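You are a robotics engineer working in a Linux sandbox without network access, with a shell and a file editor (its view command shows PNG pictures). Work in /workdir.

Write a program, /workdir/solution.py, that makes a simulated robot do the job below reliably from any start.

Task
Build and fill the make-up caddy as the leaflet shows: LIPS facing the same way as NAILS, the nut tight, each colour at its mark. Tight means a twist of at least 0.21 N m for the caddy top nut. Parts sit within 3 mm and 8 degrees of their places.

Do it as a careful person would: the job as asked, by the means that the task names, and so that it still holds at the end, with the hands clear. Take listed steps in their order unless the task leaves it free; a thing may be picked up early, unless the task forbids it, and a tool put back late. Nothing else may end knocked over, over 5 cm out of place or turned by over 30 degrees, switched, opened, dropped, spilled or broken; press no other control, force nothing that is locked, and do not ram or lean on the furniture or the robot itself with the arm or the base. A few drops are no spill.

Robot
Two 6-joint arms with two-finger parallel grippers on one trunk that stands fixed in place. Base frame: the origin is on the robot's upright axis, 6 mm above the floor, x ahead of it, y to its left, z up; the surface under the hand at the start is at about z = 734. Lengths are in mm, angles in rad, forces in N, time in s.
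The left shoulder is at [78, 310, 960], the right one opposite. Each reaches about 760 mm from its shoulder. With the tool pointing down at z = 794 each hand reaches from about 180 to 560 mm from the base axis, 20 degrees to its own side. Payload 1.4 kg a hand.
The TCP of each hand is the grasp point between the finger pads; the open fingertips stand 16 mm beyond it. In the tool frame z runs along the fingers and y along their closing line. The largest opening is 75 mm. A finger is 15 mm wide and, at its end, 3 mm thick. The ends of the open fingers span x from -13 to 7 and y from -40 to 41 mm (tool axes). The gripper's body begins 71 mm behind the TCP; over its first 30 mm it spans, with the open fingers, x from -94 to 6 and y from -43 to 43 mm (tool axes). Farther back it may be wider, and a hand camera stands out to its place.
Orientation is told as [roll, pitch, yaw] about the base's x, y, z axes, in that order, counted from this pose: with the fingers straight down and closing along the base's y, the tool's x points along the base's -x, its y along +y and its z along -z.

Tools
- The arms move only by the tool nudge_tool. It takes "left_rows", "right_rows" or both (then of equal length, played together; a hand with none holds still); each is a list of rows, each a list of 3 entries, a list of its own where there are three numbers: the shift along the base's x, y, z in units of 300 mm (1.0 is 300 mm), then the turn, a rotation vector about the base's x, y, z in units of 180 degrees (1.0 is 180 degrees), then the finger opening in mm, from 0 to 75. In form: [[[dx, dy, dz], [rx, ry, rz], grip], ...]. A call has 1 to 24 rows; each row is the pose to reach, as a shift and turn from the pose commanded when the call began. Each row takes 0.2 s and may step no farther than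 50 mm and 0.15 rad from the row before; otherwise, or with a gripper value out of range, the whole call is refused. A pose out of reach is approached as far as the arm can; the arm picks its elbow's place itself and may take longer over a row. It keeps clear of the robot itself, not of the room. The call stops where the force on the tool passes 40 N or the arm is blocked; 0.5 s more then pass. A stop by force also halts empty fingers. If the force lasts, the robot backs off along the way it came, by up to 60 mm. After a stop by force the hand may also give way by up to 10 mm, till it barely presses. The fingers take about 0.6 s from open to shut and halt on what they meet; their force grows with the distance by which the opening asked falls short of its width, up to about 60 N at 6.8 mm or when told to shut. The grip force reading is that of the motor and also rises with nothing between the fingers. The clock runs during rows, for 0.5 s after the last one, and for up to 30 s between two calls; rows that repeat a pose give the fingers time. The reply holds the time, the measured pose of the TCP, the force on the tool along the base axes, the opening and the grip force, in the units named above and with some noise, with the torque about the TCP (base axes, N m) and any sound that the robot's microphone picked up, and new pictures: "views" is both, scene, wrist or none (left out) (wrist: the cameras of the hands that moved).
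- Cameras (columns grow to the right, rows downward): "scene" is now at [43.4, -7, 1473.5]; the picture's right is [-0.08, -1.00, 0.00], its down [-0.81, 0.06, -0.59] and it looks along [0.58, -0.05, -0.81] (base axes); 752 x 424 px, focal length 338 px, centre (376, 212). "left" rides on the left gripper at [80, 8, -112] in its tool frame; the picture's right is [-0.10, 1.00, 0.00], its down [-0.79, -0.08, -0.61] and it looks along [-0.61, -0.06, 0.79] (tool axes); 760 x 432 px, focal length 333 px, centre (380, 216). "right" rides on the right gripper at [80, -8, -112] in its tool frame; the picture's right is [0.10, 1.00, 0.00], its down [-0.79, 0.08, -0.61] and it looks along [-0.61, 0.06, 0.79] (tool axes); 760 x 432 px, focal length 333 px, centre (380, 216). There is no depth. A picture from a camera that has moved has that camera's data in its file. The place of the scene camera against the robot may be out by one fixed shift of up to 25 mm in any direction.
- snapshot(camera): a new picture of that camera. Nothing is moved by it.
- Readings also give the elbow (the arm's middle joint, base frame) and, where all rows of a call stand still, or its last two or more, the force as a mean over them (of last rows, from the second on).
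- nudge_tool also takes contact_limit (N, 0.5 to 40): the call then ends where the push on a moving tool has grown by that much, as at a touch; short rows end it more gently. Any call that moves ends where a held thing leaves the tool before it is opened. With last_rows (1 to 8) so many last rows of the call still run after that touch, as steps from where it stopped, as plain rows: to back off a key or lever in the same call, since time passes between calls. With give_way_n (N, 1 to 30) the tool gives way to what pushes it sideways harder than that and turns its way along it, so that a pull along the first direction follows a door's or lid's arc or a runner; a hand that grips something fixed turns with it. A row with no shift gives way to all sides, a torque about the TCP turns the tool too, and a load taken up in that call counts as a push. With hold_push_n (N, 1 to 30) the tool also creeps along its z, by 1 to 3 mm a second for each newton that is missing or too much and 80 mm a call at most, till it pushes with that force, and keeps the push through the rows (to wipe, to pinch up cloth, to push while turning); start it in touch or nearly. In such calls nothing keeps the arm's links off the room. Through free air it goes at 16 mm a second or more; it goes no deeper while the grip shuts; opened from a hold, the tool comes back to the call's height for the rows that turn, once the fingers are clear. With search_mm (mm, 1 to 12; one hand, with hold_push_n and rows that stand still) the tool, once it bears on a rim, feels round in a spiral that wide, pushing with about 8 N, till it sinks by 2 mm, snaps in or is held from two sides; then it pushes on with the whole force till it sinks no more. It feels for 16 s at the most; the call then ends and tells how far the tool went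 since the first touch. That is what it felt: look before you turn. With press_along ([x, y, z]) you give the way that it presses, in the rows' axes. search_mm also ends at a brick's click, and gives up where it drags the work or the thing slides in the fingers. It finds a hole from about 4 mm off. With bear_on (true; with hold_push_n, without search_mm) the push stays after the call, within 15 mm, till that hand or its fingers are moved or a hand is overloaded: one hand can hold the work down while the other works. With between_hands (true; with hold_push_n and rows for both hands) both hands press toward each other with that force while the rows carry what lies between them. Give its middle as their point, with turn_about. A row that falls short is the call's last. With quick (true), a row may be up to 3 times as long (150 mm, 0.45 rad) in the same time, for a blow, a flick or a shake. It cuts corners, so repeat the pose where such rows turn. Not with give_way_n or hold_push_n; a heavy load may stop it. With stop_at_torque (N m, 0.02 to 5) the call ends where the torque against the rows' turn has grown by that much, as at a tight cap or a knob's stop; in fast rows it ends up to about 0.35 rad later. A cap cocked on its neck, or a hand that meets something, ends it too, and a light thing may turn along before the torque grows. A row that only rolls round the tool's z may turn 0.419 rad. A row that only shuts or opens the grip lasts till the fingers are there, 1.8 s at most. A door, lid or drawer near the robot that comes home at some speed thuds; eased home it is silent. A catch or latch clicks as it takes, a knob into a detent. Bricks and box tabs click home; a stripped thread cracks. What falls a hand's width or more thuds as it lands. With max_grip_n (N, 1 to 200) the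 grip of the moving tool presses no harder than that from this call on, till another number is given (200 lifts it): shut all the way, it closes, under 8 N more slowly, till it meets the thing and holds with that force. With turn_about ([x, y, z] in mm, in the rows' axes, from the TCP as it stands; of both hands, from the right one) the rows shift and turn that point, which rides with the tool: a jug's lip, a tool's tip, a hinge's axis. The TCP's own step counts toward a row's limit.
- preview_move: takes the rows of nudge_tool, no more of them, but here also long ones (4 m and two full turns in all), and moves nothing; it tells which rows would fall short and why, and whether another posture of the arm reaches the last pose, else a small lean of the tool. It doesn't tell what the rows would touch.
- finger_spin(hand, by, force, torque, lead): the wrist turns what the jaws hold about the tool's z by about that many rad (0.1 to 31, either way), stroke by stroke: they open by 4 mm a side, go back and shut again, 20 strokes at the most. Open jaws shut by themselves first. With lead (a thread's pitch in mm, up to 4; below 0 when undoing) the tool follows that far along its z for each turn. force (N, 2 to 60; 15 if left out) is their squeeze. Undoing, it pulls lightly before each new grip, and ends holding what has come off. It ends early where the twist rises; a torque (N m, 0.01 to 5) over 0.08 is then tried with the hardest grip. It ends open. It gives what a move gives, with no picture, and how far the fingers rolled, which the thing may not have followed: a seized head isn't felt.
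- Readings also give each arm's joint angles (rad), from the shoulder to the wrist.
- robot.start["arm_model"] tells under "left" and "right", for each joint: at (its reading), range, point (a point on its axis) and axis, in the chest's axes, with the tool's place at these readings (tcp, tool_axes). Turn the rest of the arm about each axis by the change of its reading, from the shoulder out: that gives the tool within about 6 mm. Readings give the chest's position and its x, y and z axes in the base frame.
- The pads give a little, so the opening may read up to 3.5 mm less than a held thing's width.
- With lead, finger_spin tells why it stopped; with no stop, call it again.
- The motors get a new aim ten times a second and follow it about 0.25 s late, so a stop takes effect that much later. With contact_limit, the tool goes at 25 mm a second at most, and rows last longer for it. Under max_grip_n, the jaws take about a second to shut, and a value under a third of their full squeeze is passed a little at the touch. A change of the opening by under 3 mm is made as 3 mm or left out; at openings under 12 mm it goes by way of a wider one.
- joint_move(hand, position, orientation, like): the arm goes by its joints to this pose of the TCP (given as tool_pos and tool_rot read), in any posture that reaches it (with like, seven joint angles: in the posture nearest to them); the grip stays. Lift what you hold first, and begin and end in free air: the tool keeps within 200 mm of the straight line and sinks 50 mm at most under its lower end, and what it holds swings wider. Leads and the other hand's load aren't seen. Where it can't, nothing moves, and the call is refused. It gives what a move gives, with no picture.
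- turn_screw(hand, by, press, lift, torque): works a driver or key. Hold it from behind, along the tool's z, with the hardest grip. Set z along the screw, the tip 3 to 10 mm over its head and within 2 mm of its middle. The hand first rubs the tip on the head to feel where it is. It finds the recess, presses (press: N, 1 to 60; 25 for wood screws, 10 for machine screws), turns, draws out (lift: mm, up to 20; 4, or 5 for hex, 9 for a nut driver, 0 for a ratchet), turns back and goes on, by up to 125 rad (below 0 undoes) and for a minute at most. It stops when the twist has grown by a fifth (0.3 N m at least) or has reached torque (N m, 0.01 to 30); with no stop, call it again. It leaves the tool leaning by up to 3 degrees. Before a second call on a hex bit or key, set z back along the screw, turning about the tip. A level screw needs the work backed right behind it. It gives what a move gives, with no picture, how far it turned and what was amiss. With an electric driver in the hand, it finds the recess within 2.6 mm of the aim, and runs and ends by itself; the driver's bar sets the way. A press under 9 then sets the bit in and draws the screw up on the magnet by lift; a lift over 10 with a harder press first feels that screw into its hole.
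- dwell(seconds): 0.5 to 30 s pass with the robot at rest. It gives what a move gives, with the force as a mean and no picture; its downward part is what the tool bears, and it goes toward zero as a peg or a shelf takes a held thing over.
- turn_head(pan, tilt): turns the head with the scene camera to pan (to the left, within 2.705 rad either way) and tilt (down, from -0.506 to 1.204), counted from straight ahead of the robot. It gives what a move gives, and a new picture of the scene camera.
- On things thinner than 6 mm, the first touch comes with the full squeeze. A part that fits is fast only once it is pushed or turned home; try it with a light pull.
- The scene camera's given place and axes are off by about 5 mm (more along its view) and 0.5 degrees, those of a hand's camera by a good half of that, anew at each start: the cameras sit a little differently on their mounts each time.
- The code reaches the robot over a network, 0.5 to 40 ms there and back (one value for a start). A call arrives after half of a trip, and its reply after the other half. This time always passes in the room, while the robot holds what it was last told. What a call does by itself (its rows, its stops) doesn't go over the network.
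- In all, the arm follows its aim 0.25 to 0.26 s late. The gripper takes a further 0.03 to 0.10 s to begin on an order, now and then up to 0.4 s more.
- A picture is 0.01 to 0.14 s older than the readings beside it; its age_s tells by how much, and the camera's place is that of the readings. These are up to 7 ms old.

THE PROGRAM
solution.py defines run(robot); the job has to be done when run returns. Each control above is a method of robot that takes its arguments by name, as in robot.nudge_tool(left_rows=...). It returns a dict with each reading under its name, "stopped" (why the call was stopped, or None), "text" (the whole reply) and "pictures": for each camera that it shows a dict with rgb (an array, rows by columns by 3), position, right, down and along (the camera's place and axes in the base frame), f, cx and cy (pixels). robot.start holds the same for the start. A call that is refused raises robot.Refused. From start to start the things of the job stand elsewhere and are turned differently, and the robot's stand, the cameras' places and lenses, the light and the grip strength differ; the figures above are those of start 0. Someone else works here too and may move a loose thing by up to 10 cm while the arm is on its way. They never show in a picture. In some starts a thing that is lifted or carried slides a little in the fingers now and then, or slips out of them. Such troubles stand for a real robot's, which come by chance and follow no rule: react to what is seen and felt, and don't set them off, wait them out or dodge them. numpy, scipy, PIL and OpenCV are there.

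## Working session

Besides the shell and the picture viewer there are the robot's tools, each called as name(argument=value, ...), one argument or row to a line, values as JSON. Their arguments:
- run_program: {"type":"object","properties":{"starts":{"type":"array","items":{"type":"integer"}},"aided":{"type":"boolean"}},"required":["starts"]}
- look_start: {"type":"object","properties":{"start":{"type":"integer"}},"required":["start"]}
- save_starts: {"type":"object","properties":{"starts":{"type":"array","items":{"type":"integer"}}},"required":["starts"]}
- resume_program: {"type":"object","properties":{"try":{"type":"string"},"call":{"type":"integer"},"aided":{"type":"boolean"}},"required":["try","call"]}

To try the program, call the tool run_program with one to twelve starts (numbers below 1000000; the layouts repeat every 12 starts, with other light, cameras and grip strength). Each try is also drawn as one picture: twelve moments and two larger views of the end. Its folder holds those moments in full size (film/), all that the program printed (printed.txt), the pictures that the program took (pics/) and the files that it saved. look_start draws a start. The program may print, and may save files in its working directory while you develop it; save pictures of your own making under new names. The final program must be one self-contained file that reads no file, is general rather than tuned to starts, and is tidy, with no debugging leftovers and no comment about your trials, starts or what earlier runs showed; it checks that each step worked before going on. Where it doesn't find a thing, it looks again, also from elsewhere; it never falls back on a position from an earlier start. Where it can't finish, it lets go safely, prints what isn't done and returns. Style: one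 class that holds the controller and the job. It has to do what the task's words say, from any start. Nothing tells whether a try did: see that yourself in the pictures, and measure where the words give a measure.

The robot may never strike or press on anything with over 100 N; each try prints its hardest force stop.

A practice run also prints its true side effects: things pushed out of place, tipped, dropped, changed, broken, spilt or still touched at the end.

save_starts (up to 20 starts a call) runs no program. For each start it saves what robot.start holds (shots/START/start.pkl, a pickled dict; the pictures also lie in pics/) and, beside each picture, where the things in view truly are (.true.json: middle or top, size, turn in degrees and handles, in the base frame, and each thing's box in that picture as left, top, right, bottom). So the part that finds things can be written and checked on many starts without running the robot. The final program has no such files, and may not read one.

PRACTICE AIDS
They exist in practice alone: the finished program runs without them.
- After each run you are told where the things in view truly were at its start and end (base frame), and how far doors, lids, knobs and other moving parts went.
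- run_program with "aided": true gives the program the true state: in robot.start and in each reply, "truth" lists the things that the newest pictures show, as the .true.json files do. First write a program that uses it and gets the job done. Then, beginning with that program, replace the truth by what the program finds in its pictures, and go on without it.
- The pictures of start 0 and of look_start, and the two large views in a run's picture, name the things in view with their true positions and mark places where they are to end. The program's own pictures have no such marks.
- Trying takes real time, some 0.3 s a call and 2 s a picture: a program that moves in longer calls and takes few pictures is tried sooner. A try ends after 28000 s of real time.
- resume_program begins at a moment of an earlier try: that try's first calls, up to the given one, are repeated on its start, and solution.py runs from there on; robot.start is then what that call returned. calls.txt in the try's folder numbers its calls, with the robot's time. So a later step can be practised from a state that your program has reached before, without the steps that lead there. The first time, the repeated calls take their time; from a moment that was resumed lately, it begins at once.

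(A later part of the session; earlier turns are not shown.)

```bash
cd /workdir && cat dev/src/p1.py dev/src/p2.py
```

```text
"""Builds and fills the make-up caddy.

Known outlines are fitted to the pictures. One Kalman filter holds the poses of the things
together with the errors of the arms and cameras, so every look also calibrates the robot.
The base is drawn within reach of both hands; then the parts go in, in the leaflet's order.
Poses are 4 x 4 matrices, twists are [shift, rotation vector]; mm, rad, N.
"""
import math
from functools import lru_cache
from itertools import groupby, product
from types import SimpleNamespace as Record

import cv2
import numpy as np
from scipy.linalg import block_diag
from scipy.optimize import linear_sum_assignment
from scipy.spatial.transform import Rotation

# ---------------------------------------------------------------- poses

X, Y, Z = 0, 1, 2
UP = np.array([0.0, 0.0, 1.0])
IDENTITY = np.eye(4)
DOWN = np.diag([-1.0, 1.0, -1.0, 1.0])
DEG = math.pi / 180
QUARTER = math.pi / 2
norm = np.linalg.norm


def unit(v):
    return v / np.maximum(norm(v, axis=-1, keepdims=True), 1e-12)


def wrap(angle, period=2 * math.pi):
    return (angle + period / 2) % period - period / 2


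def shift(x=0.0, y=0.0, z=0.0):
    pose = np.eye(4)
    pose[:3, 3] = x, y, z
    return pose


def turn(axis, angle):
    pose = np.eye(4)
    i, j = (axis + 1) % 3, (axis + 2) % 3
    pose[i, i] = pose[j, j] = math.cos(angle)
    pose[j, i], pose[i, j] = math.sin(angle), -math.sin(angle)
    return pose


def from_twist(twist):
    """The pose of a twist, or the poses of an array of them."""
    twist = np.array(twist, float)
    pose = np.tile(IDENTITY, twist.shape[:-1] + (1, 1))
    pose[..., :3, :3] = Rotation.from_rotvec(twist[..., 3:]).as_matrix()
    pose[..., :3, 3] = twist[..., :3]
    return pose


def to_twist(pose):
    return np.r_[pose[:3, 3], Rotation.from_matrix(pose[:3, :3]).as_rotvec()]


def turn_about(point, rotation):
    return from_twist(np.r_[point, rotation]) @ shift(*-np.asarray(point))


def inverse(pose):
    result = np.eye(4)
    result[:3, :3] = pose[:3, :3].T
    result[:3, 3] = -pose[:3, 3] @ pose[:3, :3]
    return result


def apply(pose, points):
    return points @ pose[:3, :3].T + pose[:3, 3]


def adjoint(pose):
    """Carries a small twist from a pose's own axes into its parent's."""
    result = np.zeros((6, 6))
    result[:3, :3] = result[3:, 3:] = pose[:3, :3]
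    result[:3, 3:] = np.cross(pose[:3, 3], pose[:3, :3].T).T
    return result


def yaw_of(pose):
    return math.atan2(pose[1, 0], pose[0, 0])


def tilt_of(pose):
    return math.acos(min(1.0, max(-1.0, pose[2, 2])))


def spread(sigma, axes=IDENTITY):
    """The covariance of a twist with these deviations in the frame axes."""
    root = adjoint(axes) * sigma
    return root @ root.T


# ---------------------------------------------------------------- the arms
# side is 1 for the left arm and -1 for the right one; poses count from the arm's first joint.

SIDES = {"left": 1, "right": -1}
JOINT_RANGE = np.array([[-2.58, -1.53, 0.42, -1.535, 0.2, -2.059], [3.01, 2.05, 3.0, 1.535, 2.94, 2.059]])
JOINT_STIFFNESS = np.array([80.0, 80.0, 80.0, 12.0, 10.0, 10.0])  # N m / rad
JOINT_FRICTION = np.array([5.0, 11.0, 8.0, 10.0, 10.0, 9.0]) / 1000  # lag behind the command
TREMBLE = JOINT_FRICTION * [1, 1, -1, 1, 1, 1]
JOINT_PLAY = np.array([3.0, 0.5, 0.2, 0.5, 1.2, 0.8]) / 1000
JOINT_WOBBLE = np.array([3.0, 2.0, 3.0, 3.0, 4.0, 4.0]) / 1000
JOINT_FLEX = np.array([0.0, 0.7, 0.0, 7.0, 15.0, 5.0]) / 1000  # rad / N m, not in the readings
JOINT_ERROR = np.array([20.0, 10.0, 14.0, 55.0, 30.0, 35.0]) / 1000
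LINK_MASS = np.array([0.0, 1.5, 1.0, 0.47, 0.4, 0.7])
RAISED = np.array([-0.35, 1.45, 1.0, QUARTER, 0.0])  # the joints after the first, with the hand held high
UPPER_ARM, FOREARM, FOREARM_BEND = 264.0, math.hypot(60, 245), math.atan2(60, 245)


def shoulder_pose(side):
    return shift(60, 300 * side, 960)


def arm_chain(side, q):
    """The tool's pose, and a point on and the direction of each joint's axis."""
    links = (((0, 0, 0), Z, -side), ((20, 0, 0), Y, 1), ((0, 0, UPPER_ARM), Y, 1),
             ((-60, 0, 245), Y, 1), ((0, 0, 74), X, -side), ((0, 0, 0), Y, 1))
    pose, points, axes = IDENTITY, [], []
    for (offset, axis, sense), angle in zip(links, q):
        pose = pose @ shift(*offset) @ turn(axis, sense * angle)
        points.append(pose[:3, 3])
        axes.append(sense * pose[:3, axis])
    return pose @ shift(44, -166.3 * side) @ turn(X, side * QUARTER), np.array(points), np.array(axes)


def arm_jacobian(side, q):
    _, points, axes = arm_chain(side, q)
    return np.c_[np.cross(points, axes), axes].T


def arm_joints(side, pose):
    """The joint angles for a tool pose, or None if it is too far."""
    wrist = pose[:3, 3] - 44 * pose[:3, X] - 166.3 * pose[:3, Z]
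    heading = math.atan2(wrist[Y], wrist[X])
    local = turn(Z, -heading) @ pose
    swing = math.acos(min(1.0, max(-1.0, -side * local[Y, Z])))
    pitch = math.atan2(local[X, Z], local[Z, Z]) % (2 * math.pi)
    out = math.hypot(wrist[X], wrist[Y]) - 20 - 74 * math.sin(pitch)
    up = wrist[Z] - 74 * math.cos(pitch)
    cosine = (out ** 2 + up ** 2 - UPPER_ARM ** 2 - FOREARM ** 2) / (2 * UPPER_ARM * FOREARM)
    if abs(cosine) > 1:
        return None
    bend = math.acos(cosine)
    shoulder = math.atan2(out, up) - math.atan2(FOREARM * math.sin(bend), UPPER_ARM + FOREARM * cosine)
    elbow = bend + FOREARM_BEND
    x = (turn(X, side * swing) @ turn(Y, -pitch) @ local)[:3, X]
    return np.array([-side * heading, shoulder, elbow, pitch - shoulder - elbow, swing,
                     math.atan2(-x[Z], x[X])])


def arm_sag(side, q):
    """How far the arm's weight bends each joint beyond its reading."""
    tool, points, axes = arm_chain(side, q)
    centres = np.vstack([(points[:-1] + points[1:]) / 2, apply(tool, np.array([-34, 0, -96]))])
    outer = np.triu(np.ones((6, 6))) * LINK_MASS
    lever = outer @ centres - outer.sum(1)[:, None] * points
    return JOINT_FLEX * 9.81e-3 * (lever[:, X] * axes[:, Y] - lever[:, Y] * axes[:, X])


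def read_joints(reply, name):
    """The joint readings, sharpened by the finer readings of the tool's and the elbow's place."""
    side = SIDES[name]
    q = np.array(reply[name + "_joint angles"], float)[[0, 1, 3, 4, 5, 6]]
    tool, points, axes = arm_chain(side, q)
    origin = shoulder_pose(side)[:3, 3]
    rotation = Rotation.from_euler("xyz", reply[name + "_tool_rot"]).as_matrix() @ DOWN[:3, :3]
    slope = np.vstack([np.eye(6) / 0.001, np.cross(axes, tool[:3, 3] - points).T / 0.1, axes.T / 0.001,
                       np.cross(axes, points[2] - points).T * (np.arange(6) < 2) / 0.1])
    miss = np.r_[np.zeros(6), (reply[name + "_tool_pos"] - origin - tool[:3, 3]) / 0.1,
                 Rotation.from_matrix(rotation @ tool[:3, :3].T).as_rotvec() / 0.001,
                 (reply[name + "_elbow"] - origin - points[2]) / 0.1]
    return q + np.linalg.lstsq(slope, miss, rcond=None)[0]


def pointing(point, yaw, tilt=0.0):
    """A tool pose at point, its fingers tilted from straight down toward the heading yaw."""
    return shift(*point) @ turn(Z, yaw) @ turn(Y, -tilt) @ DOWN


def camera_pose(picture):
    pose = shift(*picture["position"])
    u, _, v = np.linalg.svd(np.array([picture["right"], picture["down"], picture["along"]]).T)
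    pose[:3, :3] = u @ v
    return pose


def finger_section(z):
    """A finger's back edge (its front edge is at x = 7) and its thickness at this z of the tool."""
    return (np.interp(z, [-60, -36, 0, 16], [-94, -51, -18.5, -4]),
            np.interp(z, [-56, -12, 16], [27, 7.6, 3]))


@lru_cache(maxsize=None)
def hand_balls(side, gap):
    """The hand as balls [x, y, z, radius] in the tool's frame."""
    balls = []
    for z in (16, 11, 6, 0, -7, -15, -24, -34, -45):
        back, thickness = finger_section(z)
        for x, y, sign in product(np.linspace(back, 7, 2 + int((7 - back) / 10)), (0, thickness), (1, -1)):
            balls.append((x, sign * (gap / 2 + y), z, 0))
    half = max(48, gap / 2 + 27) - 10
    balls += [(x, y, z, 10) for x, y, z in product(np.linspace(-84, -3, 5), np.linspace(-half, half, 6),
                                                   (-62, -80, -98))]
    balls += [(-44, 0, z, 45) for z in (-125, -165)]
    balls += [(89, 8 * side, -123, 22), (60, 8 * side, -135, 16), (30, 8 * side, -130, 16)]
    return np.array(balls)


# ---------------------------------------------------------------- the things
# Each has its origin in the middle of its foot. NAILS and LIPS face -y; a divider's low end is +x.

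BASE_TOP, POST_TOP, STUD_TOP = 22.2, 106.5, 123.4
TIER_TOP, TRAY_FLOOR, RAIL_TOP, NUT_GRIP = 17.7, 5.5, 18.0, 22.0
SLOT_FLOOR, VARNISH_FLOOR, TIER_SEAT, NUT_SEAT, LIPSTICK_FLOOR = 9.0, 9.2, 93.8, 111.3, 4.8
# How a part enters its seat, corner first: the seat's depth, and along its x and y the corner's
# place, how far short of the walls it comes down, its dip in degrees and the push toward the walls.
ENTRIES = {"divider": (BASE_TOP - SLOT_FLOOR, (36, 3), (4.5, 1), (5, 0), (2, 1.5)),
           "varnish": (BASE_TOP - VARNISH_FLOOR, (15, 15), (3.5, 3.5), (7, 7), (1.8, 1.8)),
           "lipstick": (TIER_TOP - LIPSTICK_FLOOR, (10, 10), (2.5, 2.5), (8, 8), (1.8, 1.8)),
           "tier": (STUD_TOP - TIER_SEAT, (0, 0), (0, 0), (0, 0), (0, 0)),
           "nut": (STUD_TOP - NUT_SEAT, (0, 0), (0, 0), (0, 0), (0, 0))}
VARNISH_POCKETS = {"green": (70, 68), "blue": (-70, 68), "yellow": (70, -68), "teal": (-70, -68)}
LIPSTICK_POCKETS = {"brown": (40, 29), "purple": (0, 29), "red": (-40, 29),
                    "orange": (40, -29), "pink": (0, -29), "beige": (-40, -29)}
# Hue and its tolerance in degrees, then the ranges of saturation and of brightness (table = 1).
COLOURS = {"wood": (36, 14, 0.14, 0.85, 0.12, 9), "brass": (42, 14, 0.3, 1.1, 0.1, 9),
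           "tray": (205, 180, -1, 0.5, 0.05, 0.72), "green": (120, 35, 0.2, 1.1, 0.08, 9),
           "blue": (222, 18, 0.3, 1.1, 0.08, 9), "yellow": (51, 12, 0.35, 1.1, 0.2, 9),
           "teal": (178, 20, 0.25, 1.1, 0.1, 9), "brown": (15, 14, 0.3, 1.1, 0.06, 0.9),
           "purple": (280, 25, 0.25, 1.1, 0.1, 9), "red": (0, 11, 0.5, 1.1, 0.15, 9),
           "orange": (26, 16, 0.5, 1.1, 0.25, 9), "pink": (335, 17, 0.18, 0.75, 0.25, 9),
           "beige": (29, 16, 0.1, 0.55, 0.3, 9)}
# Hue, saturation and brightness of the lipsticks' sides, which tell the similar ones apart.
LIPSTICK_TINTS = {"brown": (12, 0.62, 0.2), "purple": (276, 0.58, 0.41), "red": (0, 0.74, 0.55),
                  "orange": (18, 0.79, 0.62), "pink": (343, 0.46, 0.75), "beige": (25, 0.4, 0.7)}
MARK_TINTS = dict(LIPSTICK_TINTS, green=(112, 0.5, 0.6), blue=(223, 0.6, 0.7), yellow=(50, 0.7, 0.9),
                  teal=(181, 0.6, 0.7))


def rectangle(width, depth, x=0.0, y=0.0):
    return np.array([[1, 1], [-1, 1], [-1, -1], [1, -1]]) * [width / 2, depth / 2] + [x, y]


def ring(radius, x=0.0, y=0.0, corners=16):
    angles = np.arange(corners) * 2 * math.pi / corners
    return np.c_[x + radius * np.cos(angles), y + radius * np.sin(angles)]


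def rounded(width, depth, radius):
    centres = rectangle(width - 2 * radius, depth - 2 * radius)
    return np.vstack([np.roll(ring(radius, *c), -4 * k, 0)[:5] for k, c in enumerate(centres)])


def level(polygon, z):
    return np.c_[polygon, np.full(len(polygon), z)]


def solid(low, high, bevel=0.0, foot=1.0, painted=3):
    """A convex body between two polygons, grown by bevel.

    foot weighs the lower polygon's edges; painted counts which of sides, top and foot have the thing's colour.
    """
    low_next, high_next = np.roll(low, -1, 0), np.roll(high, -1, 0)
    sides, up = unit(np.cross(low_next - low, high - low)), unit(high.mean(0) - low.mean(0))
    edges, skin = [], []
    for i, side in enumerate(sides):
        edges += [(low[i], high[i], sides[i - 1], side, bevel, 1.0),
                  (high[i], high_next[i], up, side, bevel, 1.0),
                  (low[i], low_next[i], -up, side, bevel, foot)]
        for a, b in product((0.25, 0.75), (0.2, 0.5, 0.8)) if len(low) < 6 else [(0.5, 0.3 + i % 2 * 0.4)]:
            below, above = low[i] + a * (low_next[i] - low[i]), high[i] + a * (high_next[i] - high[i])
            skin += [np.r_[below + b * (above - below) + bevel * side, side],
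                     np.r_[above + b * (high.mean(0) - above) + bevel * up, up],
                     np.r_[below + b * (low.mean(0) - below) - bevel * up, -up]][:painted]
    normals, corners = np.vstack([sides, up, -up]), np.vstack([low, high])
    offsets = (normals * np.vstack([low, high[0], low[0]])).sum(1) + bevel
    body = Record(normals=normals, offsets=offsets, centre=corners.mean(0),
                  radius=norm(corners - corners.mean(0), axis=1).max() + 2 * bevel)
    return edges, skin, [body]


def prism(polygon, bottom, top, **options):
    return solid(level(polygon, bottom), level(polygon, top), **options)


def drawing(polygon, z, weight=1.0):
    """A closed line on a top face."""
    points = level(polygon, z)
    return [(a, b, UP, UP, 0.0, weight) for a, b in zip(points, np.roll(points, -1, 0))], [], []


def edge_samples(edges, step):
    rows = []
    for a, b, first, second, bevel, weight in edges:
        count = max(1, int(norm(b - a) / step)) if weight else 0
        rows += [np.r_[a + (b - a) * (i + 0.5) / count, (b - a) / count, first, second, bevel, weight]
                 for i in range(count)]
    rows = np.array(rows, np.float32)
    cosine = (rows[:, 6:9] * rows[:, 9:12]).sum(1)
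    return Record(points=rows[:, :3], along=rows[:, 3:6], first=rows[:, 6:9], second=rows[:, 9:12],
                  bevel=rows[:, 12:13], weight=rows[:, 13], sharp=(cosine < 0.85) | (cosine > 0.9999))


def make_shape(pieces, step, boxes=(), turns=1, spots=()):
    """boxes (x, y, width, depth, bottom, top) bound it; its outline repeats turns times round z."""
    edges, skin, bodies = (sum((piece[k] for piece in pieces), []) for k in range(3))
    fine, skin = edge_samples(edges, step), np.reshape(skin, (-1, 6))
    for body in bodies:
        skin = skin[((skin[:, :3] + 3 * skin[:, 3:]) @ body.normals.T - body.offsets).max(1) > 1]
    low, high = (fine.points - fine.bevel).min(0), (fine.points + fine.bevel).max(0)
    boxes = np.array([(x, y, (a + b) / 2, w / 2, d / 2, (b - a) / 2) for x, y, w, d, a, b in boxes])
    return Record(fine=fine, coarse=edge_samples(edges, 3.5 * step), skin=skin,
                  bodies=bodies, boxes=boxes, turns=turns, spots=spots, size=float(norm(high - low)),
                  centre=bodies[0].centre if bodies else (low + high) / 2)


def base_shape():
    spots = [(colour, (np.sign(x) * 33.63, np.sign(y) * 73.5, BASE_TOP))
             for colour, (x, y) in VARNISH_POCKETS.items()]
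    pieces = [prism(rounded(210, 200, 11.8), 2.6, BASE_TOP, foot=0.3),
              prism(rectangle(8.2, 8.2), BASE_TOP, POST_TOP - 1.9, bevel=1.9, foot=0, painted=0),
              prism(ring(3.85, corners=12), POST_TOP, STUD_TOP, foot=0, painted=0)]
    pieces += [drawing(rectangle(31.29, 31.29, *at), BASE_TOP) for at in VARNISH_POCKETS.values()]
    pieces += [drawing(ring(8, *at[:2], corners=12), BASE_TOP, 0.5) for _, at in spots]
    for at in (50, -50):
        pieces += [drawing(rectangle(72.8, 6.55, x=at), BASE_TOP), drawing(rectangle(6.55, 72.8, y=at), BASE_TOP)]
    return make_shape(pieces, 5, [(0, 0, 210, 200, 0, BASE_TOP), (0, 0, 12, 12, 0, STUD_TOP)], 2, spots)


def tier_shape():
    spots = [(colour, (x, np.sign(y) * 44.7, TIER_TOP)) for colour, (x, y) in LIPSTICK_POCKETS.items()]
    pieces = [prism(rounded(120.7, 100.5, 8.5), 0.33, TIER_TOP, foot=0.5),
              drawing(rectangle(12.23, 12.23), TIER_TOP)]
    pieces += [drawing(rectangle(20.67, 20.67, *at), TIER_TOP) for at in LIPSTICK_POCKETS.values()]
    pieces += [drawing(rectangle(21.5, 5.7, *at[:2]), TIER_TOP, 0.2) for _, at in spots]
    return make_shape(pieces, 3.3, [(0, 0, 120, 100, 0, 18)], 2, spots)


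def divider_shape():
    face = np.array([[-35, 0, 1], [35, 0, 1], [35, 0, 39.27], [-3.1, 0, 83.7], [-35, 0, 83.7]])
    steps = [(-17, 0, 38, 6, 0, 85), (7, 0, 10, 6, 0, 76), (18, 0, 12, 6, 0, 64), (30, 0, 12, 6, 0, 50)]
    return make_shape([solid(face + [0, 2.22, 0], face - [0, 2.22, 0], bevel=0.97)], 2.5, steps)


def varnish_shape():
    return make_shape([prism(rectangle(23.6, 23.6), 3.2, 37.2, bevel=3.2),
                       solid(level(ring(8.25), 42), level(ring(7), 74.07), foot=0.5, painted=0)],
                      2.2, [(0, 0, 30, 30, 0, 41), (0, 0, 15, 15, 0, 74)], 4)


def lipstick_shape():
    band = [(apply(side, np.array([10.1, -8, z])), apply(side, np.array([10.1, 8, z])), side[:3, X], side[:3, X], 0.0, 0.6)
            for side in (turn(Z, k * QUARTER) for k in range(4)) for z in (26.5, 30.5)]
    return make_shape([prism(rectangle(16.6, 16.6), 1.7, 72.5, bevel=1.7, foot=0.7, painted=1), (band, [], [])],
                      2.2, [(0, 0, 20, 20, 0, 74.2)], 4)


def nut_shape():
    return make_shape([prism(ring(13.2, corners=24), 6, 25.4, bevel=0.56, foot=0.5)], 2.5,
                      [(0, 0, 26, 26, 0, 26)], 24)


def tray_shape(width=229, depth=270):
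    boxes = [(0, 0, width, depth, 0, TRAY_FLOOR)]
    for sign in (1, -1):
        boxes += [(sign * (width / 2 - 4), 0, 8, depth, 0, 16), (0, sign * (depth / 2 - 4), width, 8, 0, 16)]
    edges, skin, _ = prism(rounded(width, depth, 14), 5, 16)
    return make_shape([(edges, [point for point in skin if point[5] > 0.9], [])], 6, boxes, 2)


def finger_shape(gap, camera_y):
    """The edges of the fingers that the hand's camera sees."""
    front = np.array([[6.54, 3.45, 12], [6.62, 5, 3], [6.48, 6.5, -5], [6.86, 7.61, -12], [6.86, 10.59, -19],
                      [6.9, 14.32, -28], [6.95, 17.63, -36], [6.88, 21.06, -44]])
    back = np.array([[-9.5, 0, 10], [-18.31, 0.08, 0], [-29.51, 0.94, -12], [-40.42, 1.68, -24],
                     [-50.21, 2.18, -36]])
    tip = np.array([[7, 0.2, 15.05], [7, 2.2, 15.05]])
    edges = []
    for sign in (1, -1):
        for line, weight in ((front, 1), (tip, 3), (back, gap / 2 - sign * camera_y > 8)):
            line = (line + [0, gap / 2, 0]) * [1, sign, 1]
            edges += [(a, b, -UP, -UP, 0.0, weight) for a, b in zip(line, line[1:])]
    shape = make_shape([(edges, [], [])], 2.5)
    shape.coarse = shape.fine
    return shape


def entry_pose(kind, signs, height, back=0.0, dip=0.0):
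    """A part's pose over its seat, by shares set back from the corner with these signs and dipped to it."""
    corner, margin, angles = np.array(ENTRIES[kind][1:4]) * signs
    dipped = turn_about(np.r_[corner, 0], dip * DEG * np.array([-angles[Y], angles[X], 0]))
    return shift(*-back * margin, height) @ dipped


def tier_grasps():
    """The tier is wider than the hand opens, so the fingertips go into its pockets and grip what is between."""
    walls = [(0, 0, 0, 37.4, 0)]
    for a in (1, -1):
        walls += [(0, 29 * a, 90, 59.4, 0.7), (40 * a, 0, 0, 37.4, 3)]
        for b in (1, -1):
            walls += [(40 * a, 44.8 * b, 0, 10.9, 5), (55.3 * a, 29 * b, 90, 10.0, 5)]
    ways = []
    for (x, y, along, width, cost), yaw, tilt in product(walls, (0, 180), range(0, 61, 5)):
        depth = np.interp(tilt, [0, 30, 45, 60], [7.5, 9.5, 9.5, 7])
        tip = pointing((depth * math.tan(tilt * DEG) - 8.3, 0, TIER_TOP - depth), 0, tilt * DEG)
        ways.append(Record(pose=shift(x, y) @ turn(Z, (along + yaw) * DEG) @ tip @ shift(-7, 0, -15.5),
                           width=width, opening=width + 14, cost=cost + abs(tilt - 15) / 20))
    return ways


@lru_cache(maxsize=None)
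def grasps(kind):
    """The ways to hold a thing: the tool's pose in its frame, the width, the opening to come with, a cost."""
    quarters = range(0, 360, 90)
    if kind == "base":
        table = [((0, 0, z), yaw, tilt, 12, 40, (z - 55) / 25 + abs(tilt - 15) / 40)
                 for z, yaw, tilt in product((55, 75, 104, 113), quarters, range(0, 61, 10))]
    elif kind == "divider":
        table = [((x, 0, z), yaw, tilt, 6.2, 24, abs(x + 12) / 20 + abs(tilt - 15) / 25)
                 for (x, z), yaw, tilt in product(((-20, 71), (-12, 70), (-4, 68), (5, 60)), (0, 180), range(0, 46, 5))]
    elif kind == "varnish":
        table = [((0, 0, 61), yaw, tilt, 15, 42, abs(tilt - 20) / 20)
                 for yaw, tilt in product(range(0, 360, 10), range(10, 61, 5))]
    elif kind == "lipstick":
        table = [((0, 0, 59), yaw, tilt, 20, 40, abs(tilt - 25) / 20) for yaw, tilt in product(quarters, range(10, 61, 5))]
    elif kind == "nut":
        table = [((0, 0, NUT_GRIP), yaw, tilt, 27.5, 52, tilt / 8) for yaw, tilt in product(range(0, 360, 15), range(0, 41, 5))]
    else:
        return tier_grasps()
    return [Record(pose=pointing(point, yaw * DEG, tilt * DEG) @ shift(2 if kind == "nut" else 4), width=width,
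                   opening=opening, cost=cost) for point, yaw, tilt, width, opening, cost in table]
```

```bash
cd /workdir && cat dev/src/p4.py
```

```text
# ---------------------------------------------------------------- room to move

ROBOT_BOXES = np.array([[-100, 0, 875, 275, 430, 35], [-100, 0, 1200, 220, 200, 350]], float)
AWKWARD = 11.0  # the cost of a way of handling beyond which a better one is prepared
TABLE_BOX = np.array([[500, 0, -500, 2000, 2000, 500]], float)


def gather_boxes(groups):
    """Joins groups (pose, boxes [centre, half size] in its frame) for box_distance."""
    axes, centres, halves = [], [], []
    for pose, boxes in groups:
        axes += [pose[:3, :3]] * len(boxes)
        centres.append(boxes[:, :3] + pose[:3, 3] @ pose[:3, :3])
        halves.append(boxes[:, 3:])
    return np.array(axes), np.vstack(centres), np.vstack(halves)


def box_distance(boxes, pose, balls, enough=40.0):
    """The least distance between boxes and balls in the frame of pose; below 0 they overlap."""
    axes, centres, halves = boxes
    points = apply(pose, balls[:, :3])
    middle = points.mean(0)
    extent = (norm(points - middle, axis=1) + balls[:, 3]).max()
    near = (np.abs(middle @ axes - centres) - halves).max(1) < extent + enough
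    if not near.any():
        return enough
    out = np.abs(axes[near].transpose(0, 2, 1) @ points.T - centres[near, :, None]) - halves[near, :, None]
    distance = norm(np.maximum(out, 0), axis=1) + np.minimum(out.max(1), 0) - balls[:, 3]
    return min(enough, float(distance.min()))


def fences(tray, side):
    """Boxes that stand for whatever is behind a tray and on its outer side."""
    axes = shift(*tray[:3, 3]) @ turn(Z, wrap(yaw_of(tray), QUARTER))
    return axes, np.array([[310, 0, 150, 100, 300, 150], [0, 250 * side, 58, 135, 100, 58]], float)


def shape_balls(shape):
    return np.c_[shape.coarse.points, shape.coarse.bevel]


class CaddyBuilder:
    """Holds what is known of the room and the robot, drives the arms and does the job."""

    def __init__(self, robot):
        self.robot = robot
        self.frames, self.covariance = [], np.zeros((0, 0))
        self.table = self.add_frame("table", None, shift(z=738), [0, 0, 10, 0, 0, 0])
        self.scene = self.add_frame("scene", None, IDENTITY, np.zeros(6))
        self.arms = [self.add_arm(name) for name in SIDES]
        self.things, self.fences, self.steps = [], [], []
        self.base, = self.add_things("base", base_shape(), ["wood"])
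        self.trays = self.add_things("tray", tray_shape(), ["tray"] * 2)
        self.tier, = self.add_things("tier", tier_shape(), ["wood"])
        self.dividers = self.add_things("divider", divider_shape(), ["wood"] * 4)
        self.nut, = self.add_things("nut", nut_shape(), ["brass"])
        self.varnishes = self.add_things("varnish", varnish_shape(), VARNISH_POCKETS)
        self.lipsticks = self.add_things("lipstick", lipstick_shape(), ["lipstick"] * 6)

    # ------------------------------------------------------------ the estimate

    def add_frame(self, name, parent, pose, sigma, **more):
        """A pose against a parent frame, whose error is a part of the filter's state."""
        count = len(self.covariance)
        self.covariance = block_diag(self.covariance, spread(sigma)) if count else spread(sigma)
        self.frames.append(Record(index=slice(count, count + 6), name=name, parent=parent, pose=pose,
                                  arm=None, **more))
        return self.frames[-1]

    def add_arm(self, name):
        side, start = SIDES[name], self.robot.start
        q, count = read_joints(start, name), len(self.covariance)
        self.covariance = block_diag(self.covariance, spread(JOINT_ERROR))
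        arm = Record(index=slice(count, count + 6), name=name, side=side, q=q, command=q, offsets=np.zeros(6),
                     droop=np.zeros(6), gap=start[name + "_finger_gap"], opening=75.0, held=None, grasp=None,
                     busy=True, rest=side * max(0.0, -q[0]))
        arm.shoulder = self.add_frame("shoulder", None, shoulder_pose(side) @ turn(Y, -0.013),
                                      [9, 3, 2, 0.002, 0.006, 0.001])
        arm.tool = self.add_frame("tool", arm.shoulder, IDENTITY, np.zeros(6))
        arm.tool.arm = arm
        mount = inverse(shoulder_pose(side) @ arm_chain(side, q)[0]) @ camera_pose(start["pictures"][name])
        arm.camera = self.add_frame(name, arm.tool, mount, [2, 2, 3, 0.003, 0.003, 0.003])
        return arm

    def add_things(self, kind, shape, colours):
        things = [self.add_frame(f"{colour} {kind}" if len(set(colours)) > 1 else kind, self.table, IDENTITY,
                                 np.zeros(6), kind=kind, shape=shape, colour=colour, fit=None, found=False,
                                 known=False, sightings=0, area=None, fallen=False, tints=[])
                  for colour in colours]
        self.things += things
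        return things

    def true_joints(self, arm):
        return arm.q + arm.offsets + arm_sag(arm.side, arm.q) + JOINT_PLAY * np.tanh((arm.q - arm.command) / 0.003)

    def pose(self, frame):
        """Where a frame is thought to be, in the robot's base frame."""
        if frame is None:
            return IDENTITY
        link = arm_chain(frame.arm.side, self.true_joints(frame.arm))[0] if frame.arm else IDENTITY
        return self.pose(frame.parent) @ link @ frame.pose

    def place_of(self, frame):
        return self.pose(frame)[:3, 3]

    def relative(self, origin, frame):
        return inverse(self.pose(origin)) @ self.pose(frame)

    def on_table(self, pose):
        return shift(*pose[:2, 3], self.place_of(self.table)[Z]) @ turn(Z, yaw_of(pose))

    def riders(self, thing):
        """A thing and all that sits on it."""
        return [thing] + [rider for other in self.things if other.parent is thing for rider in self.riders(other)]

    def placed(self, thing):
        """Whether a thing has been found, and so has what it sits on."""
        return thing.found and (thing.parent not in self.things or self.placed(thing.parent))

    def sensitivity(self, origin, frame):
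        """How the state's errors move a frame against another, as a twist in its own axes."""
        slope = np.zeros((6, len(self.covariance)))
        for link, sign in ((frame, 1), (origin, -1)):
            while link is not None:
                slope[:, link.index] += sign * adjoint(self.pose(link))
                if link.arm:
                    jacobian = arm_jacobian(link.arm.side, self.true_joints(link.arm))
                    slope[:, link.arm.index] += sign * adjoint(self.pose(link.parent)) @ jacobian
                link = link.parent
        return adjoint(inverse(self.pose(frame))) @ slope

    def put(self, frame, parent, pose, covariance):
        """Starts a frame's estimate afresh at a pose in the base frame."""
        frame.parent, frame.pose = parent, inverse(self.pose(parent)) @ pose
        self.forget(frame, covariance)

    def rehang(self, frame, parent):
        """Ties a frame to another parent, keeping what is known of it."""
        change = np.eye(len(self.covariance))
        change[frame.index] = self.sensitivity(parent, frame)
        frame.parent, frame.pose = parent, self.relative(parent, frame)
        self.covariance = change @ self.covariance @ change.T

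    def forget(self, part, covariance):
        self.covariance[part.index] = self.covariance[:, part.index] = 0
        self.loosen(part, covariance)

    def loosen(self, part, covariance):
        self.covariance[part.index, part.index] += covariance

    def read(self, reply, moved=None):
        for arm in self.arms:
            if arm.name + "_joint angles" in reply:
                q = read_joints(reply, arm.name)
                travel = np.abs(q - arm.q).max()
                arm.q, arm.gap = q, reply[arm.name + "_finger_gap"]
                if travel > 0.004 or arm is moved:
                    self.loosen(arm, travel * spread(JOINT_ERROR / 25))
                    self.loosen(arm.shoulder, travel * spread([0.3, 0.3, 0.3, 0, 0, 0]))
                    arm.tool.pose = IDENTITY
                    root = adjoint(inverse(arm_chain(arm.side, q)[0])) @ arm_jacobian(arm.side, q) * JOINT_WOBBLE
                    self.forget(arm.tool, root @ root.T + spread([0.25] * 3 + [0.001] * 3))

    # ------------------------------------------------------------ looking

    def blockers(self, view, without):
        into = inverse(self.pose(view.camera))
        return [(into @ self.pose(thing), thing.shape) for thing in self.things
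                if self.placed(thing) and thing is not without]

    def expect(self, view, frame, shape):
        """A frame's pose before a camera, the covariance of that pose, and how it depends on the state."""
        slope = self.sensitivity(view.camera, frame)
        floor = spread([0.1] * 3 + [0.15 / shape.size] * 3, shift(*shape.centre))
        return self.relative(view.camera, frame), slope @ self.covariance @ slope.T + floor, slope

    def allow_for(self, view, thing, upset):
        """Loosens a thing's estimate by a covariance if the view fits clearly better with it."""
        (expected, prior, _), blockers = self.expect(view, thing, thing.shape), self.blockers(view, thing)
        calm, moved = (fit_shape(view, thing.shape, thing.colour, expected, covariance, blockers)
                       for covariance in (prior, prior + upset))
        if calm and moved and moved.quality > GOOD_FIT and moved.edges > calm.edges + 0.1:
            self.loosen(thing, upset)

    def measure(self, view, frame, shape, colour, blockers, start=None):
        """Fits a frame's shape where it is expected, and corrects the estimate by a good fit."""
        expected, prior, slope = self.expect(view, frame, shape)
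        if start is None:
            fit = fit_shape(view, shape, colour, expected, prior, blockers)
        else:
            fit = refine(view, shape, colour, expected, prior, start, blockers)
        if fit and frame is self.base:
            matches = [spot_match(view, shape, fit.pose @ turn(Z, k * QUARTER), blockers) for k in range(4)]
            fit.quality *= max(matches) < 0.8 or matches[0] > 0.3 or not matches[0]
        if fit and fit.quality > GOOD_FIT:
            stiffness = np.linalg.inv(prior)
            gain = self.covariance @ slope.T @ stiffness
            self.covariance -= gain @ (prior - np.linalg.inv(stiffness + fit.information)) @ gain.T
            self.covariance = (self.covariance + self.covariance.T) / 2
            step = gain @ fit.twist
            for part in self.frames:
                part.pose = part.pose @ from_twist(step[part.index])
            for arm in self.arms:
                arm.offsets = arm.offsets + step[arm.index]
        return fit

    def sees(self, view, thing, start=None):
        """Measures a thing in a view and tells whether it is there."""
        blockers = self.blockers(view, thing)
        thing.fit = self.measure(view, thing, thing.shape, thing.colour, blockers, start)
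        if not self.in_sight(thing):
            return False
        thing.sightings += thing.fit.quality > SURE_FIT and thing.fit.share > 0.4
        index, weight = visible_skin(view, thing.shape, thing.fit.pose, blockers)
        sides = view.soft[index][(weight > 0.1) & (np.abs(thing.shape.skin[:, 5]) < 0.5)]
        if len(sides) > 2:
            thing.tints.append(np.median(sides, axis=0) / view.white)
        return True

    @staticmethod
    def in_sight(thing):
        return bool(thing.fit and thing.fit.quality > GOOD_FIT)

    def should_show(self, thing):
        """Whether the last view had to show a loose thing well."""
        return thing.parent is self.table and thing.fit and (thing.fit.share > 0.5 or thing.fit.length > 500)

    def picture(self, arm=None):
        camera = arm.camera if arm else self.scene
        view = make_view(self.robot.snapshot(camera=camera.name)["pictures"][camera.name])
        view.camera = camera
        for each in self.arms:
            cover_hand(view, self.relative(camera, each.tool), each.gap)
            if each is not arm:
                cover_balls(view, inverse(self.pose(camera)), self.arm_balls(each)[1 if arm else 0:])
        return view

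    def support(self, thing, points):
        """The height over the table of what a thing would rest on at these points."""
        if thing.parent is self.base:
            return np.full(len(points), TIER_SEAT)
        height = np.zeros(len(points))
        floor = RAIL_TOP if thing is self.tier else TRAY_FLOOR
        for below, top in [(tray, floor) for tray in self.trays] + [(self.base, BASE_TOP)]:
            if below.found and thing.kind not in ("base", "tray"):
                local = apply(inverse(self.pose(below)), points)
                height[(np.abs(local[:, :2]) < below.shape.boxes[:, 3:5].max(0)).all(1)] = top
        return height

    def candidates(self, view, thing, rest, near, radius, depth):
        """Poses of a thing, resting as in rest, that put its middle on a pixel of its colour."""
        shape, camera, table = thing.shape, self.pose(view.camera), self.place_of(self.table)[Z]
        rows, columns = np.nonzero(colour_map(view, thing.colour) > 0.6)
        rays = pixel_rays(view, rows, columns) @ camera[:3, :3].T
        centre = apply(rest, shape.centre)
        cell, places = shape.size / 16, []
        for height in (0.0, TRAY_FLOOR, RAIL_TOP, BASE_TOP, TIER_SEAT):
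            distance = (table + height + centre[Z] - camera[Z, 3]) / np.minimum(rays[:, Z], -1e-3)
            points = camera[:3, 3] + rays * distance[:, None]
            points = points[(distance < depth[rows, columns]) & (norm(points[:, :2] - near[:2], axis=1) < radius)
                            & (self.support(thing, points) == height)]
            places.append(level(np.unique(np.rint(points[:, :2] / cell), axis=0) * cell, table + height))
        period = 2 * math.pi / (shape.turns if rest[Z, Z] > 0.9 else 1)
        turns = [turn(Z, yaw) @ shift(*-centre[:2]) @ rest for yaw in np.arange(0, period - 0.01, 10 * DEG)]
        places = np.vstack(places)
        poses = np.tile(turns, (len(places), 1, 1))
        poses[:, :3, 3] += places.repeat(len(turns), 0)
        return poses

    def best_match(self, view, thing, rests, area, others):
        """The best fit of a thing within an area that keeps out of the boxes of others and off its twins."""
        shape, camera, (near, radius) = thing.shape, self.pose(view.camera), area
        into, blockers = inverse(camera), self.blockers(view, thing)
        depth = depth_map(view, blockers)
        core = shape_balls(shape) if not shape.spots else np.r_[shape.centre, 0][None]
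        load = [(self.relative(thing, rider), rider.shape) for rider in self.riders(thing)[1:]]
        twins = [apply(self.pose(twin), shape.centre) for twin in self.things
                 if twin.found and twin.kind == thing.kind and twin is not thing]
        rise, lean = {"tier": (10, 0.15), "base": (8, 0.015), "tray": (3, 0.015)}.get(thing.kind, (2, 0.025))
        scale = max(2.0, shape.size * view.f / norm(near - camera[:3, 3]) / 28)
        matches = []
        for rest in rests:
            poses = self.candidates(view, thing, rest, near, radius, depth)
            if len(poses):
                poses = poses[np.argsort(-rate_poses(view, shape, thing.colour, into @ poses, scale, depth))[:1500]]
            for _ in range(8 if shape.size > 150 else 5):
                if not len(poses):
                    break
                pose = poses[0]
                poses = poses[(norm(poses[:, :3, 3] - pose[:3, 3], axis=1) > shape.size / 8)
                              | (poses[:, :3, X] @ pose[:3, X] < 0.9)]
                axes = inverse(pose) @ shift(*apply(pose, shape.centre))
                prior = spread([shape.size / 25 + rise / 2] * 2 + [rise, lean, lean, 0.1], axes)
                hiding = blockers + [(into @ pose @ at, rider) for at, rider in load]
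                fit = fit_shape(view, shape, thing.colour, into @ pose, prior, hiding, depth)
                if (fit and fit.share > 0.3 and box_distance(others, camera @ fit.pose, core) > -3 * rise
                        and all(norm(apply(camera @ fit.pose, shape.centre) - twin) > shape.size / 5 for twin in twins)):
                    matches.append(Record(fit=fit, pose=pose, blockers=hiding))
        return max(matches, key=lambda match: match.fit.quality + 0.2 * match.fit.share, default=None)

    def hunt(self, view, thing, bar=SURE_FIT):
        """Searches a view for a thing and takes it into the estimate. A covered base is found by its tier."""
        marker = self.tier if self.tier.parent is thing else thing
        shape, mount = marker.shape, self.relative(thing, marker)
        others = self.obstacles(without=self.riders(thing) + self.trays)
        match = self.best_match(view, marker, [IDENTITY], thing.area, others)
        thing.fit = match and match.fit
        if not match or match.fit.quality < bar:
            return False
        facing = IDENTITY
        if shape.spots:
            ahead, back = (spot_match(view, shape, match.fit.pose @ turn(Z, angle), match.blockers)
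                           for angle in (0, math.pi))
            habit = 0.6 * math.cos(yaw_of(match.pose) - yaw_of(self.pose(marker))) if thing.known else 0.0
            if max(ahead, back) < 0.55 and abs(ahead - back + habit) < 0.5:
                return False
            facing = turn(Z, math.pi * (ahead - back + habit < 0))
        pose = match.pose @ facing @ inverse(mount)
        pose = self.on_table(pose) if thing is self.base else pose
        axes = inverse(pose) @ shift(*apply(pose, thing.shape.centre))
        rise, lean = {"tier": (10, 0.15), "tray": (6, 0.03)}.get(thing.kind, (0.4, 0.6 / thing.shape.size))
        self.put(thing, self.table, pose, spread([60, 60, rise, lean, lean, 0.5], axes))
        thing.sightings, thing.tints, thing.found = 0, [], True
        thing.found = self.sees(view, marker, match.fit.pose @ facing)
        thing.known |= thing.found
        return thing.found

    def observe(self, view):
        """Measures all that a hand's camera shows, and searches the view for what is missing."""
        arm, shown = view.camera.parent.arm, []
        self.loosen(self.tier, spread([0, 0, 0, 0, 0, 0.03 * (self.tier.parent is self.base)]))
        for thing in self.things:
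            thing.fit = None
            if self.placed(thing) and thing.kind != "tray":
                line = outline(view, thing.shape, self.relative(view.camera, thing), self.blockers(view, thing))
                if line.share > 0.3 or line.length > 250:
                    shown.append((line.length, thing))
        shown = [thing for _, thing in sorted(shown, key=lambda entry: -entry[0])]
        if arm.held:
            self.allow_for(view, arm.held, spread([4, 0.2, 4, 0.005, 0.12, 0.005], arm.grasp.pose))
        missed = [thing for thing in shown if not self.sees(view, thing)]
        if missed and all(thing in missed for thing in shown if thing is not arm.held):
            self.loosen(arm.tool, 9 * self.covariance[arm.tool.index, arm.tool.index])
        for thing in missed:
            if self.should_show(thing):
                self.loosen(thing, spread([2, 2, 0.2, 0.005, 0.005, 3 / thing.shape.size]))
            if not self.sees(view, thing) and self.should_show(thing):
                if thing.sightings < 2 and thing is not self.base:
                    thing.found = thing.known = False
                elif thing.fit.quality < 0.4 and not (self.tier.parent is thing and self.in_sight(self.tier)):
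                    thing.found, thing.area = False, (self.place_of(thing), 170)
        for bar in (0.82, SURE_FIT):
            absent = []
            for thing in self.things:
                hopeful = bar > SURE_FIT or self.in_sight(thing) or not thing.fit
                if thing.area and not thing.found and hopeful and thing.name not in absent:
                    absent += [] if self.hunt(view, thing, bar) else [thing.name]

    def look(self, arm):
        self.observe(self.picture(arm))

    def calibrate_camera(self, arm):
        """Finds the hand camera's true place on the hand from the outline of the fingers."""
        for gap in (75, 30, 52):
            self.grip(arm, gap)
            view = self.picture(arm)
            view.covered[3:-3, 3:-3] = 0
            self.measure(view, arm.tool, finger_shape(arm.gap, arm.camera.pose[Y, 3]), None, [])

    # ------------------------------------------------------------ moving

    def solve(self, arm, pose, margin=0.03):
        """The command that brings the tool truly to a pose, or None."""
        q = arm_joints(arm.side, inverse(arm.shoulder.pose) @ pose)
        if q is None:
            return None
        q = q - arm.offsets + arm.droop
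        if (q < JOINT_RANGE[0] + margin).any() or (q > JOINT_RANGE[1] - margin).any():
            return None
        return q - arm_sag(arm.side, q)

    def tool_at(self, arm, command):
        q = command - arm.droop
        return arm.shoulder.pose @ arm_chain(arm.side, q + arm.offsets + arm_sag(arm.side, q))[0]

    def leaned(self, arm, pose, pivot=None, margin=0.1, most=70):
        """The pose, tipped about pivot toward or away from the shoulder till it is in reach, or None."""
        pivot = pose[:3, 3] if pivot is None else pivot
        axes = shift(*pivot) @ turn(Z, self.heading(arm, pivot))
        local = inverse(axes) @ pose
        for angle in sorted(np.arange(-min(most, 30), most + 1, 1.5), key=abs):
            tipped = axes @ turn(Y, -angle * DEG) @ local
            if self.solve(arm, tipped, margin) is not None:
                return tipped
        return None

    def play(self, arm, commands, **options):
        """Plays one row for each joint command. Tells whether all of them ran."""
        for first in range(0, len(commands), 24):
            batch, start = commands[first:first + 24], arm_chain(arm.side, arm.command)[0]
            poses = [arm_chain(arm.side, q)[0] for q in batch]
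            rows = [[((pose[:3, 3] - start[:3, 3]) / 300).tolist(),
                     (to_twist(pose @ inverse(start))[3:] / math.pi).tolist(), arm.opening] for pose in poses]
            reply = self.robot.nudge_tool(**{arm.name + "_rows": rows}, **options)
            arm.command = batch[-1]
            self.read(reply, arm)
            if reply["stopped"] or any("out of reach" in key for key in reply):
                arm.command = arm.q
                return False
        return True

    def ramp(self, arm, start, end, step):
        """Joint commands from start to end, at most step mm (or as many fifths of a degree) apart."""
        count = 1
        while True:
            commands = np.linspace(start, end, count + 1)
            poses = [arm_chain(arm.side, q)[0] for q in commands]
            twists = np.array([to_twist(inverse(a) @ b) for a, b in zip(poses, poses[1:])])
            worst = max(norm(twists[:, :3], axis=1).max(), 300 * norm(twists[:, 3:], axis=1).max()) / step
            if worst <= 1:
                return list(commands[1:])
            count = max(count + 1, int(count * worst))

    def grip(self, arm, opening):
        arm.opening = float(opening)
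        self.play(arm, [arm.command] * 3)

    def obstacles(self, arm=None, without=(), extra=()):
        """Boxes round all that is known; for an arm, round the other arm too."""
        groups = [(IDENTITY, ROBOT_BOXES), (self.pose(self.table), TABLE_BOX), *self.fences, *extra]
        groups += [(self.pose(thing), thing.shape.boxes) for thing in self.things
                   if thing.known and not thing.parent.arm and thing not in without]
        if arm:
            balls = self.arm_balls(self.other(arm))
            groups.append((IDENTITY, np.c_[balls, balls[:, 3], balls[:, 3]]))
        return gather_boxes(groups)

    def other(self, arm):
        return self.arms[arm is self.arms[0]]

    def arm_balls(self, arm):
        """A whole arm, roughly, as balls in the base frame."""
        tool, joints, _ = arm_chain(arm.side, self.true_joints(arm))
        hand = np.array([[0, 0, -10, 42], [-42, 0, -75, 62], [-44, 0, -130, 48], [75, 0, -125, 36]])
        links = np.vstack([np.linspace(a, b, 6) for a, b in zip(joints[1:3], joints[2:4])] + [joints[4]])
        points = apply(arm.shoulder.pose, np.vstack([apply(tool, hand[:, :3]), links]))
        return np.c_[points, np.r_[hand[:, 3], np.full(len(links), 48)]]

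    def load_balls(self, arm):
        balls = hand_balls(arm.side, round(max(arm.gap, arm.opening)))
        if arm.held:
            load = shape_balls(arm.held.shape)
            balls = np.vstack([balls, np.c_[apply(arm.held.pose, load[:, :3]), load[:, 3]]])
        return balls

    def travel(self, arm, pose, step=40.0):
        """Goes to a pose by the lowest way that keeps clear of everything."""
        boxes, balls = self.obstacles(arm), self.load_balls(arm)
        start, (goal,) = self.tool_at(arm, arm.command), self.commands_for(arm, [pose])
        ends = [(end[:3, 3], box_distance(boxes, end, balls) - 2) for end in (start, pose)]
        low, best = min(start[Z, 3], pose[Z, 3]), None
        for height in low + np.array([0, 40, 80, 120, 160, 210, 270]):
            vias = [self.leaned(arm, shift(z=height - end[Z, 3]) @ end) for end in (start, pose)
                    if height > end[Z, 3] + 5]
            corners = [arm.command] + [self.solve(arm, via) for via in vias if via is not None] + [goal]
            lack = 0.0
            for a, b in zip(corners, corners[1:]):
                for q in self.ramp(arm, a, b, 20):
                    at = self.tool_at(arm, q)
                    wanted = min([25.0] + [room + 0.1 * norm(at[:2, 3] - place[:2]) for place, room in ends])
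                    lack = max(lack, wanted - box_distance(boxes, at, balls))
            if best is None or lack < best[0] - 1:
                best = lack, corners
            if lack < 1:
                break
        commands = []
        for a, b in zip(best[1], best[1][1:]):
            commands += self.ramp(arm, a, b, step) + [b]
        return self.play(arm, commands)

    def heading(self, arm, point):
        x, y, _ = point - arm.shoulder.pose[:3, 3]
        return math.atan2(y, x)

    def park(self, arm):
        """Folds an arm up, its camera toward the base. It stays over the table, where the room is known."""
        target = self.place_of(self.base) + 80 * UP
        heading = arm.side * min(arm.side * arm.rest, arm.side * self.heading(arm, target) + 1.25)
        place = apply(shoulder_pose(arm.side) @ turn(Z, heading), np.array([205, 0, 50]))
        x, y, z = target - place
        roll = np.clip(wrap(math.atan2(y, x) - heading), -1.5, 1.5)
        tilt = np.clip(math.atan2(math.hypot(x, y) + 100, 60 - z) - 0.45, 0.2, 0.65)
        self.travel(arm, self.leaned(arm, pointing(place, heading) @ turn_about((-44, 0, 0), -roll * UP) @ turn(Y, -tilt)))

    def engage(self, arm):
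        """Clears the work area of the other arm."""
        if self.other(arm).busy:
            self.park(self.other(arm))
        arm.busy, self.other(arm).busy = True, False

    def point_at(self, arm, point, distance, yaw=0.0, tilt=0.0):
        """Puts a point into the free part of a hand's view (yaw counts from the arm's heading), if it can."""
        pose = pointing(point, self.heading(arm, point) + yaw, tilt) @ shift(0.4 * distance - 35, 0, -distance)
        pose = self.leaned(arm, pose, point)
        if pose is not None and box_distance(self.obstacles(arm), pose, self.load_balls(arm)) > 25:
            return self.travel(arm, pose)
        return False
```

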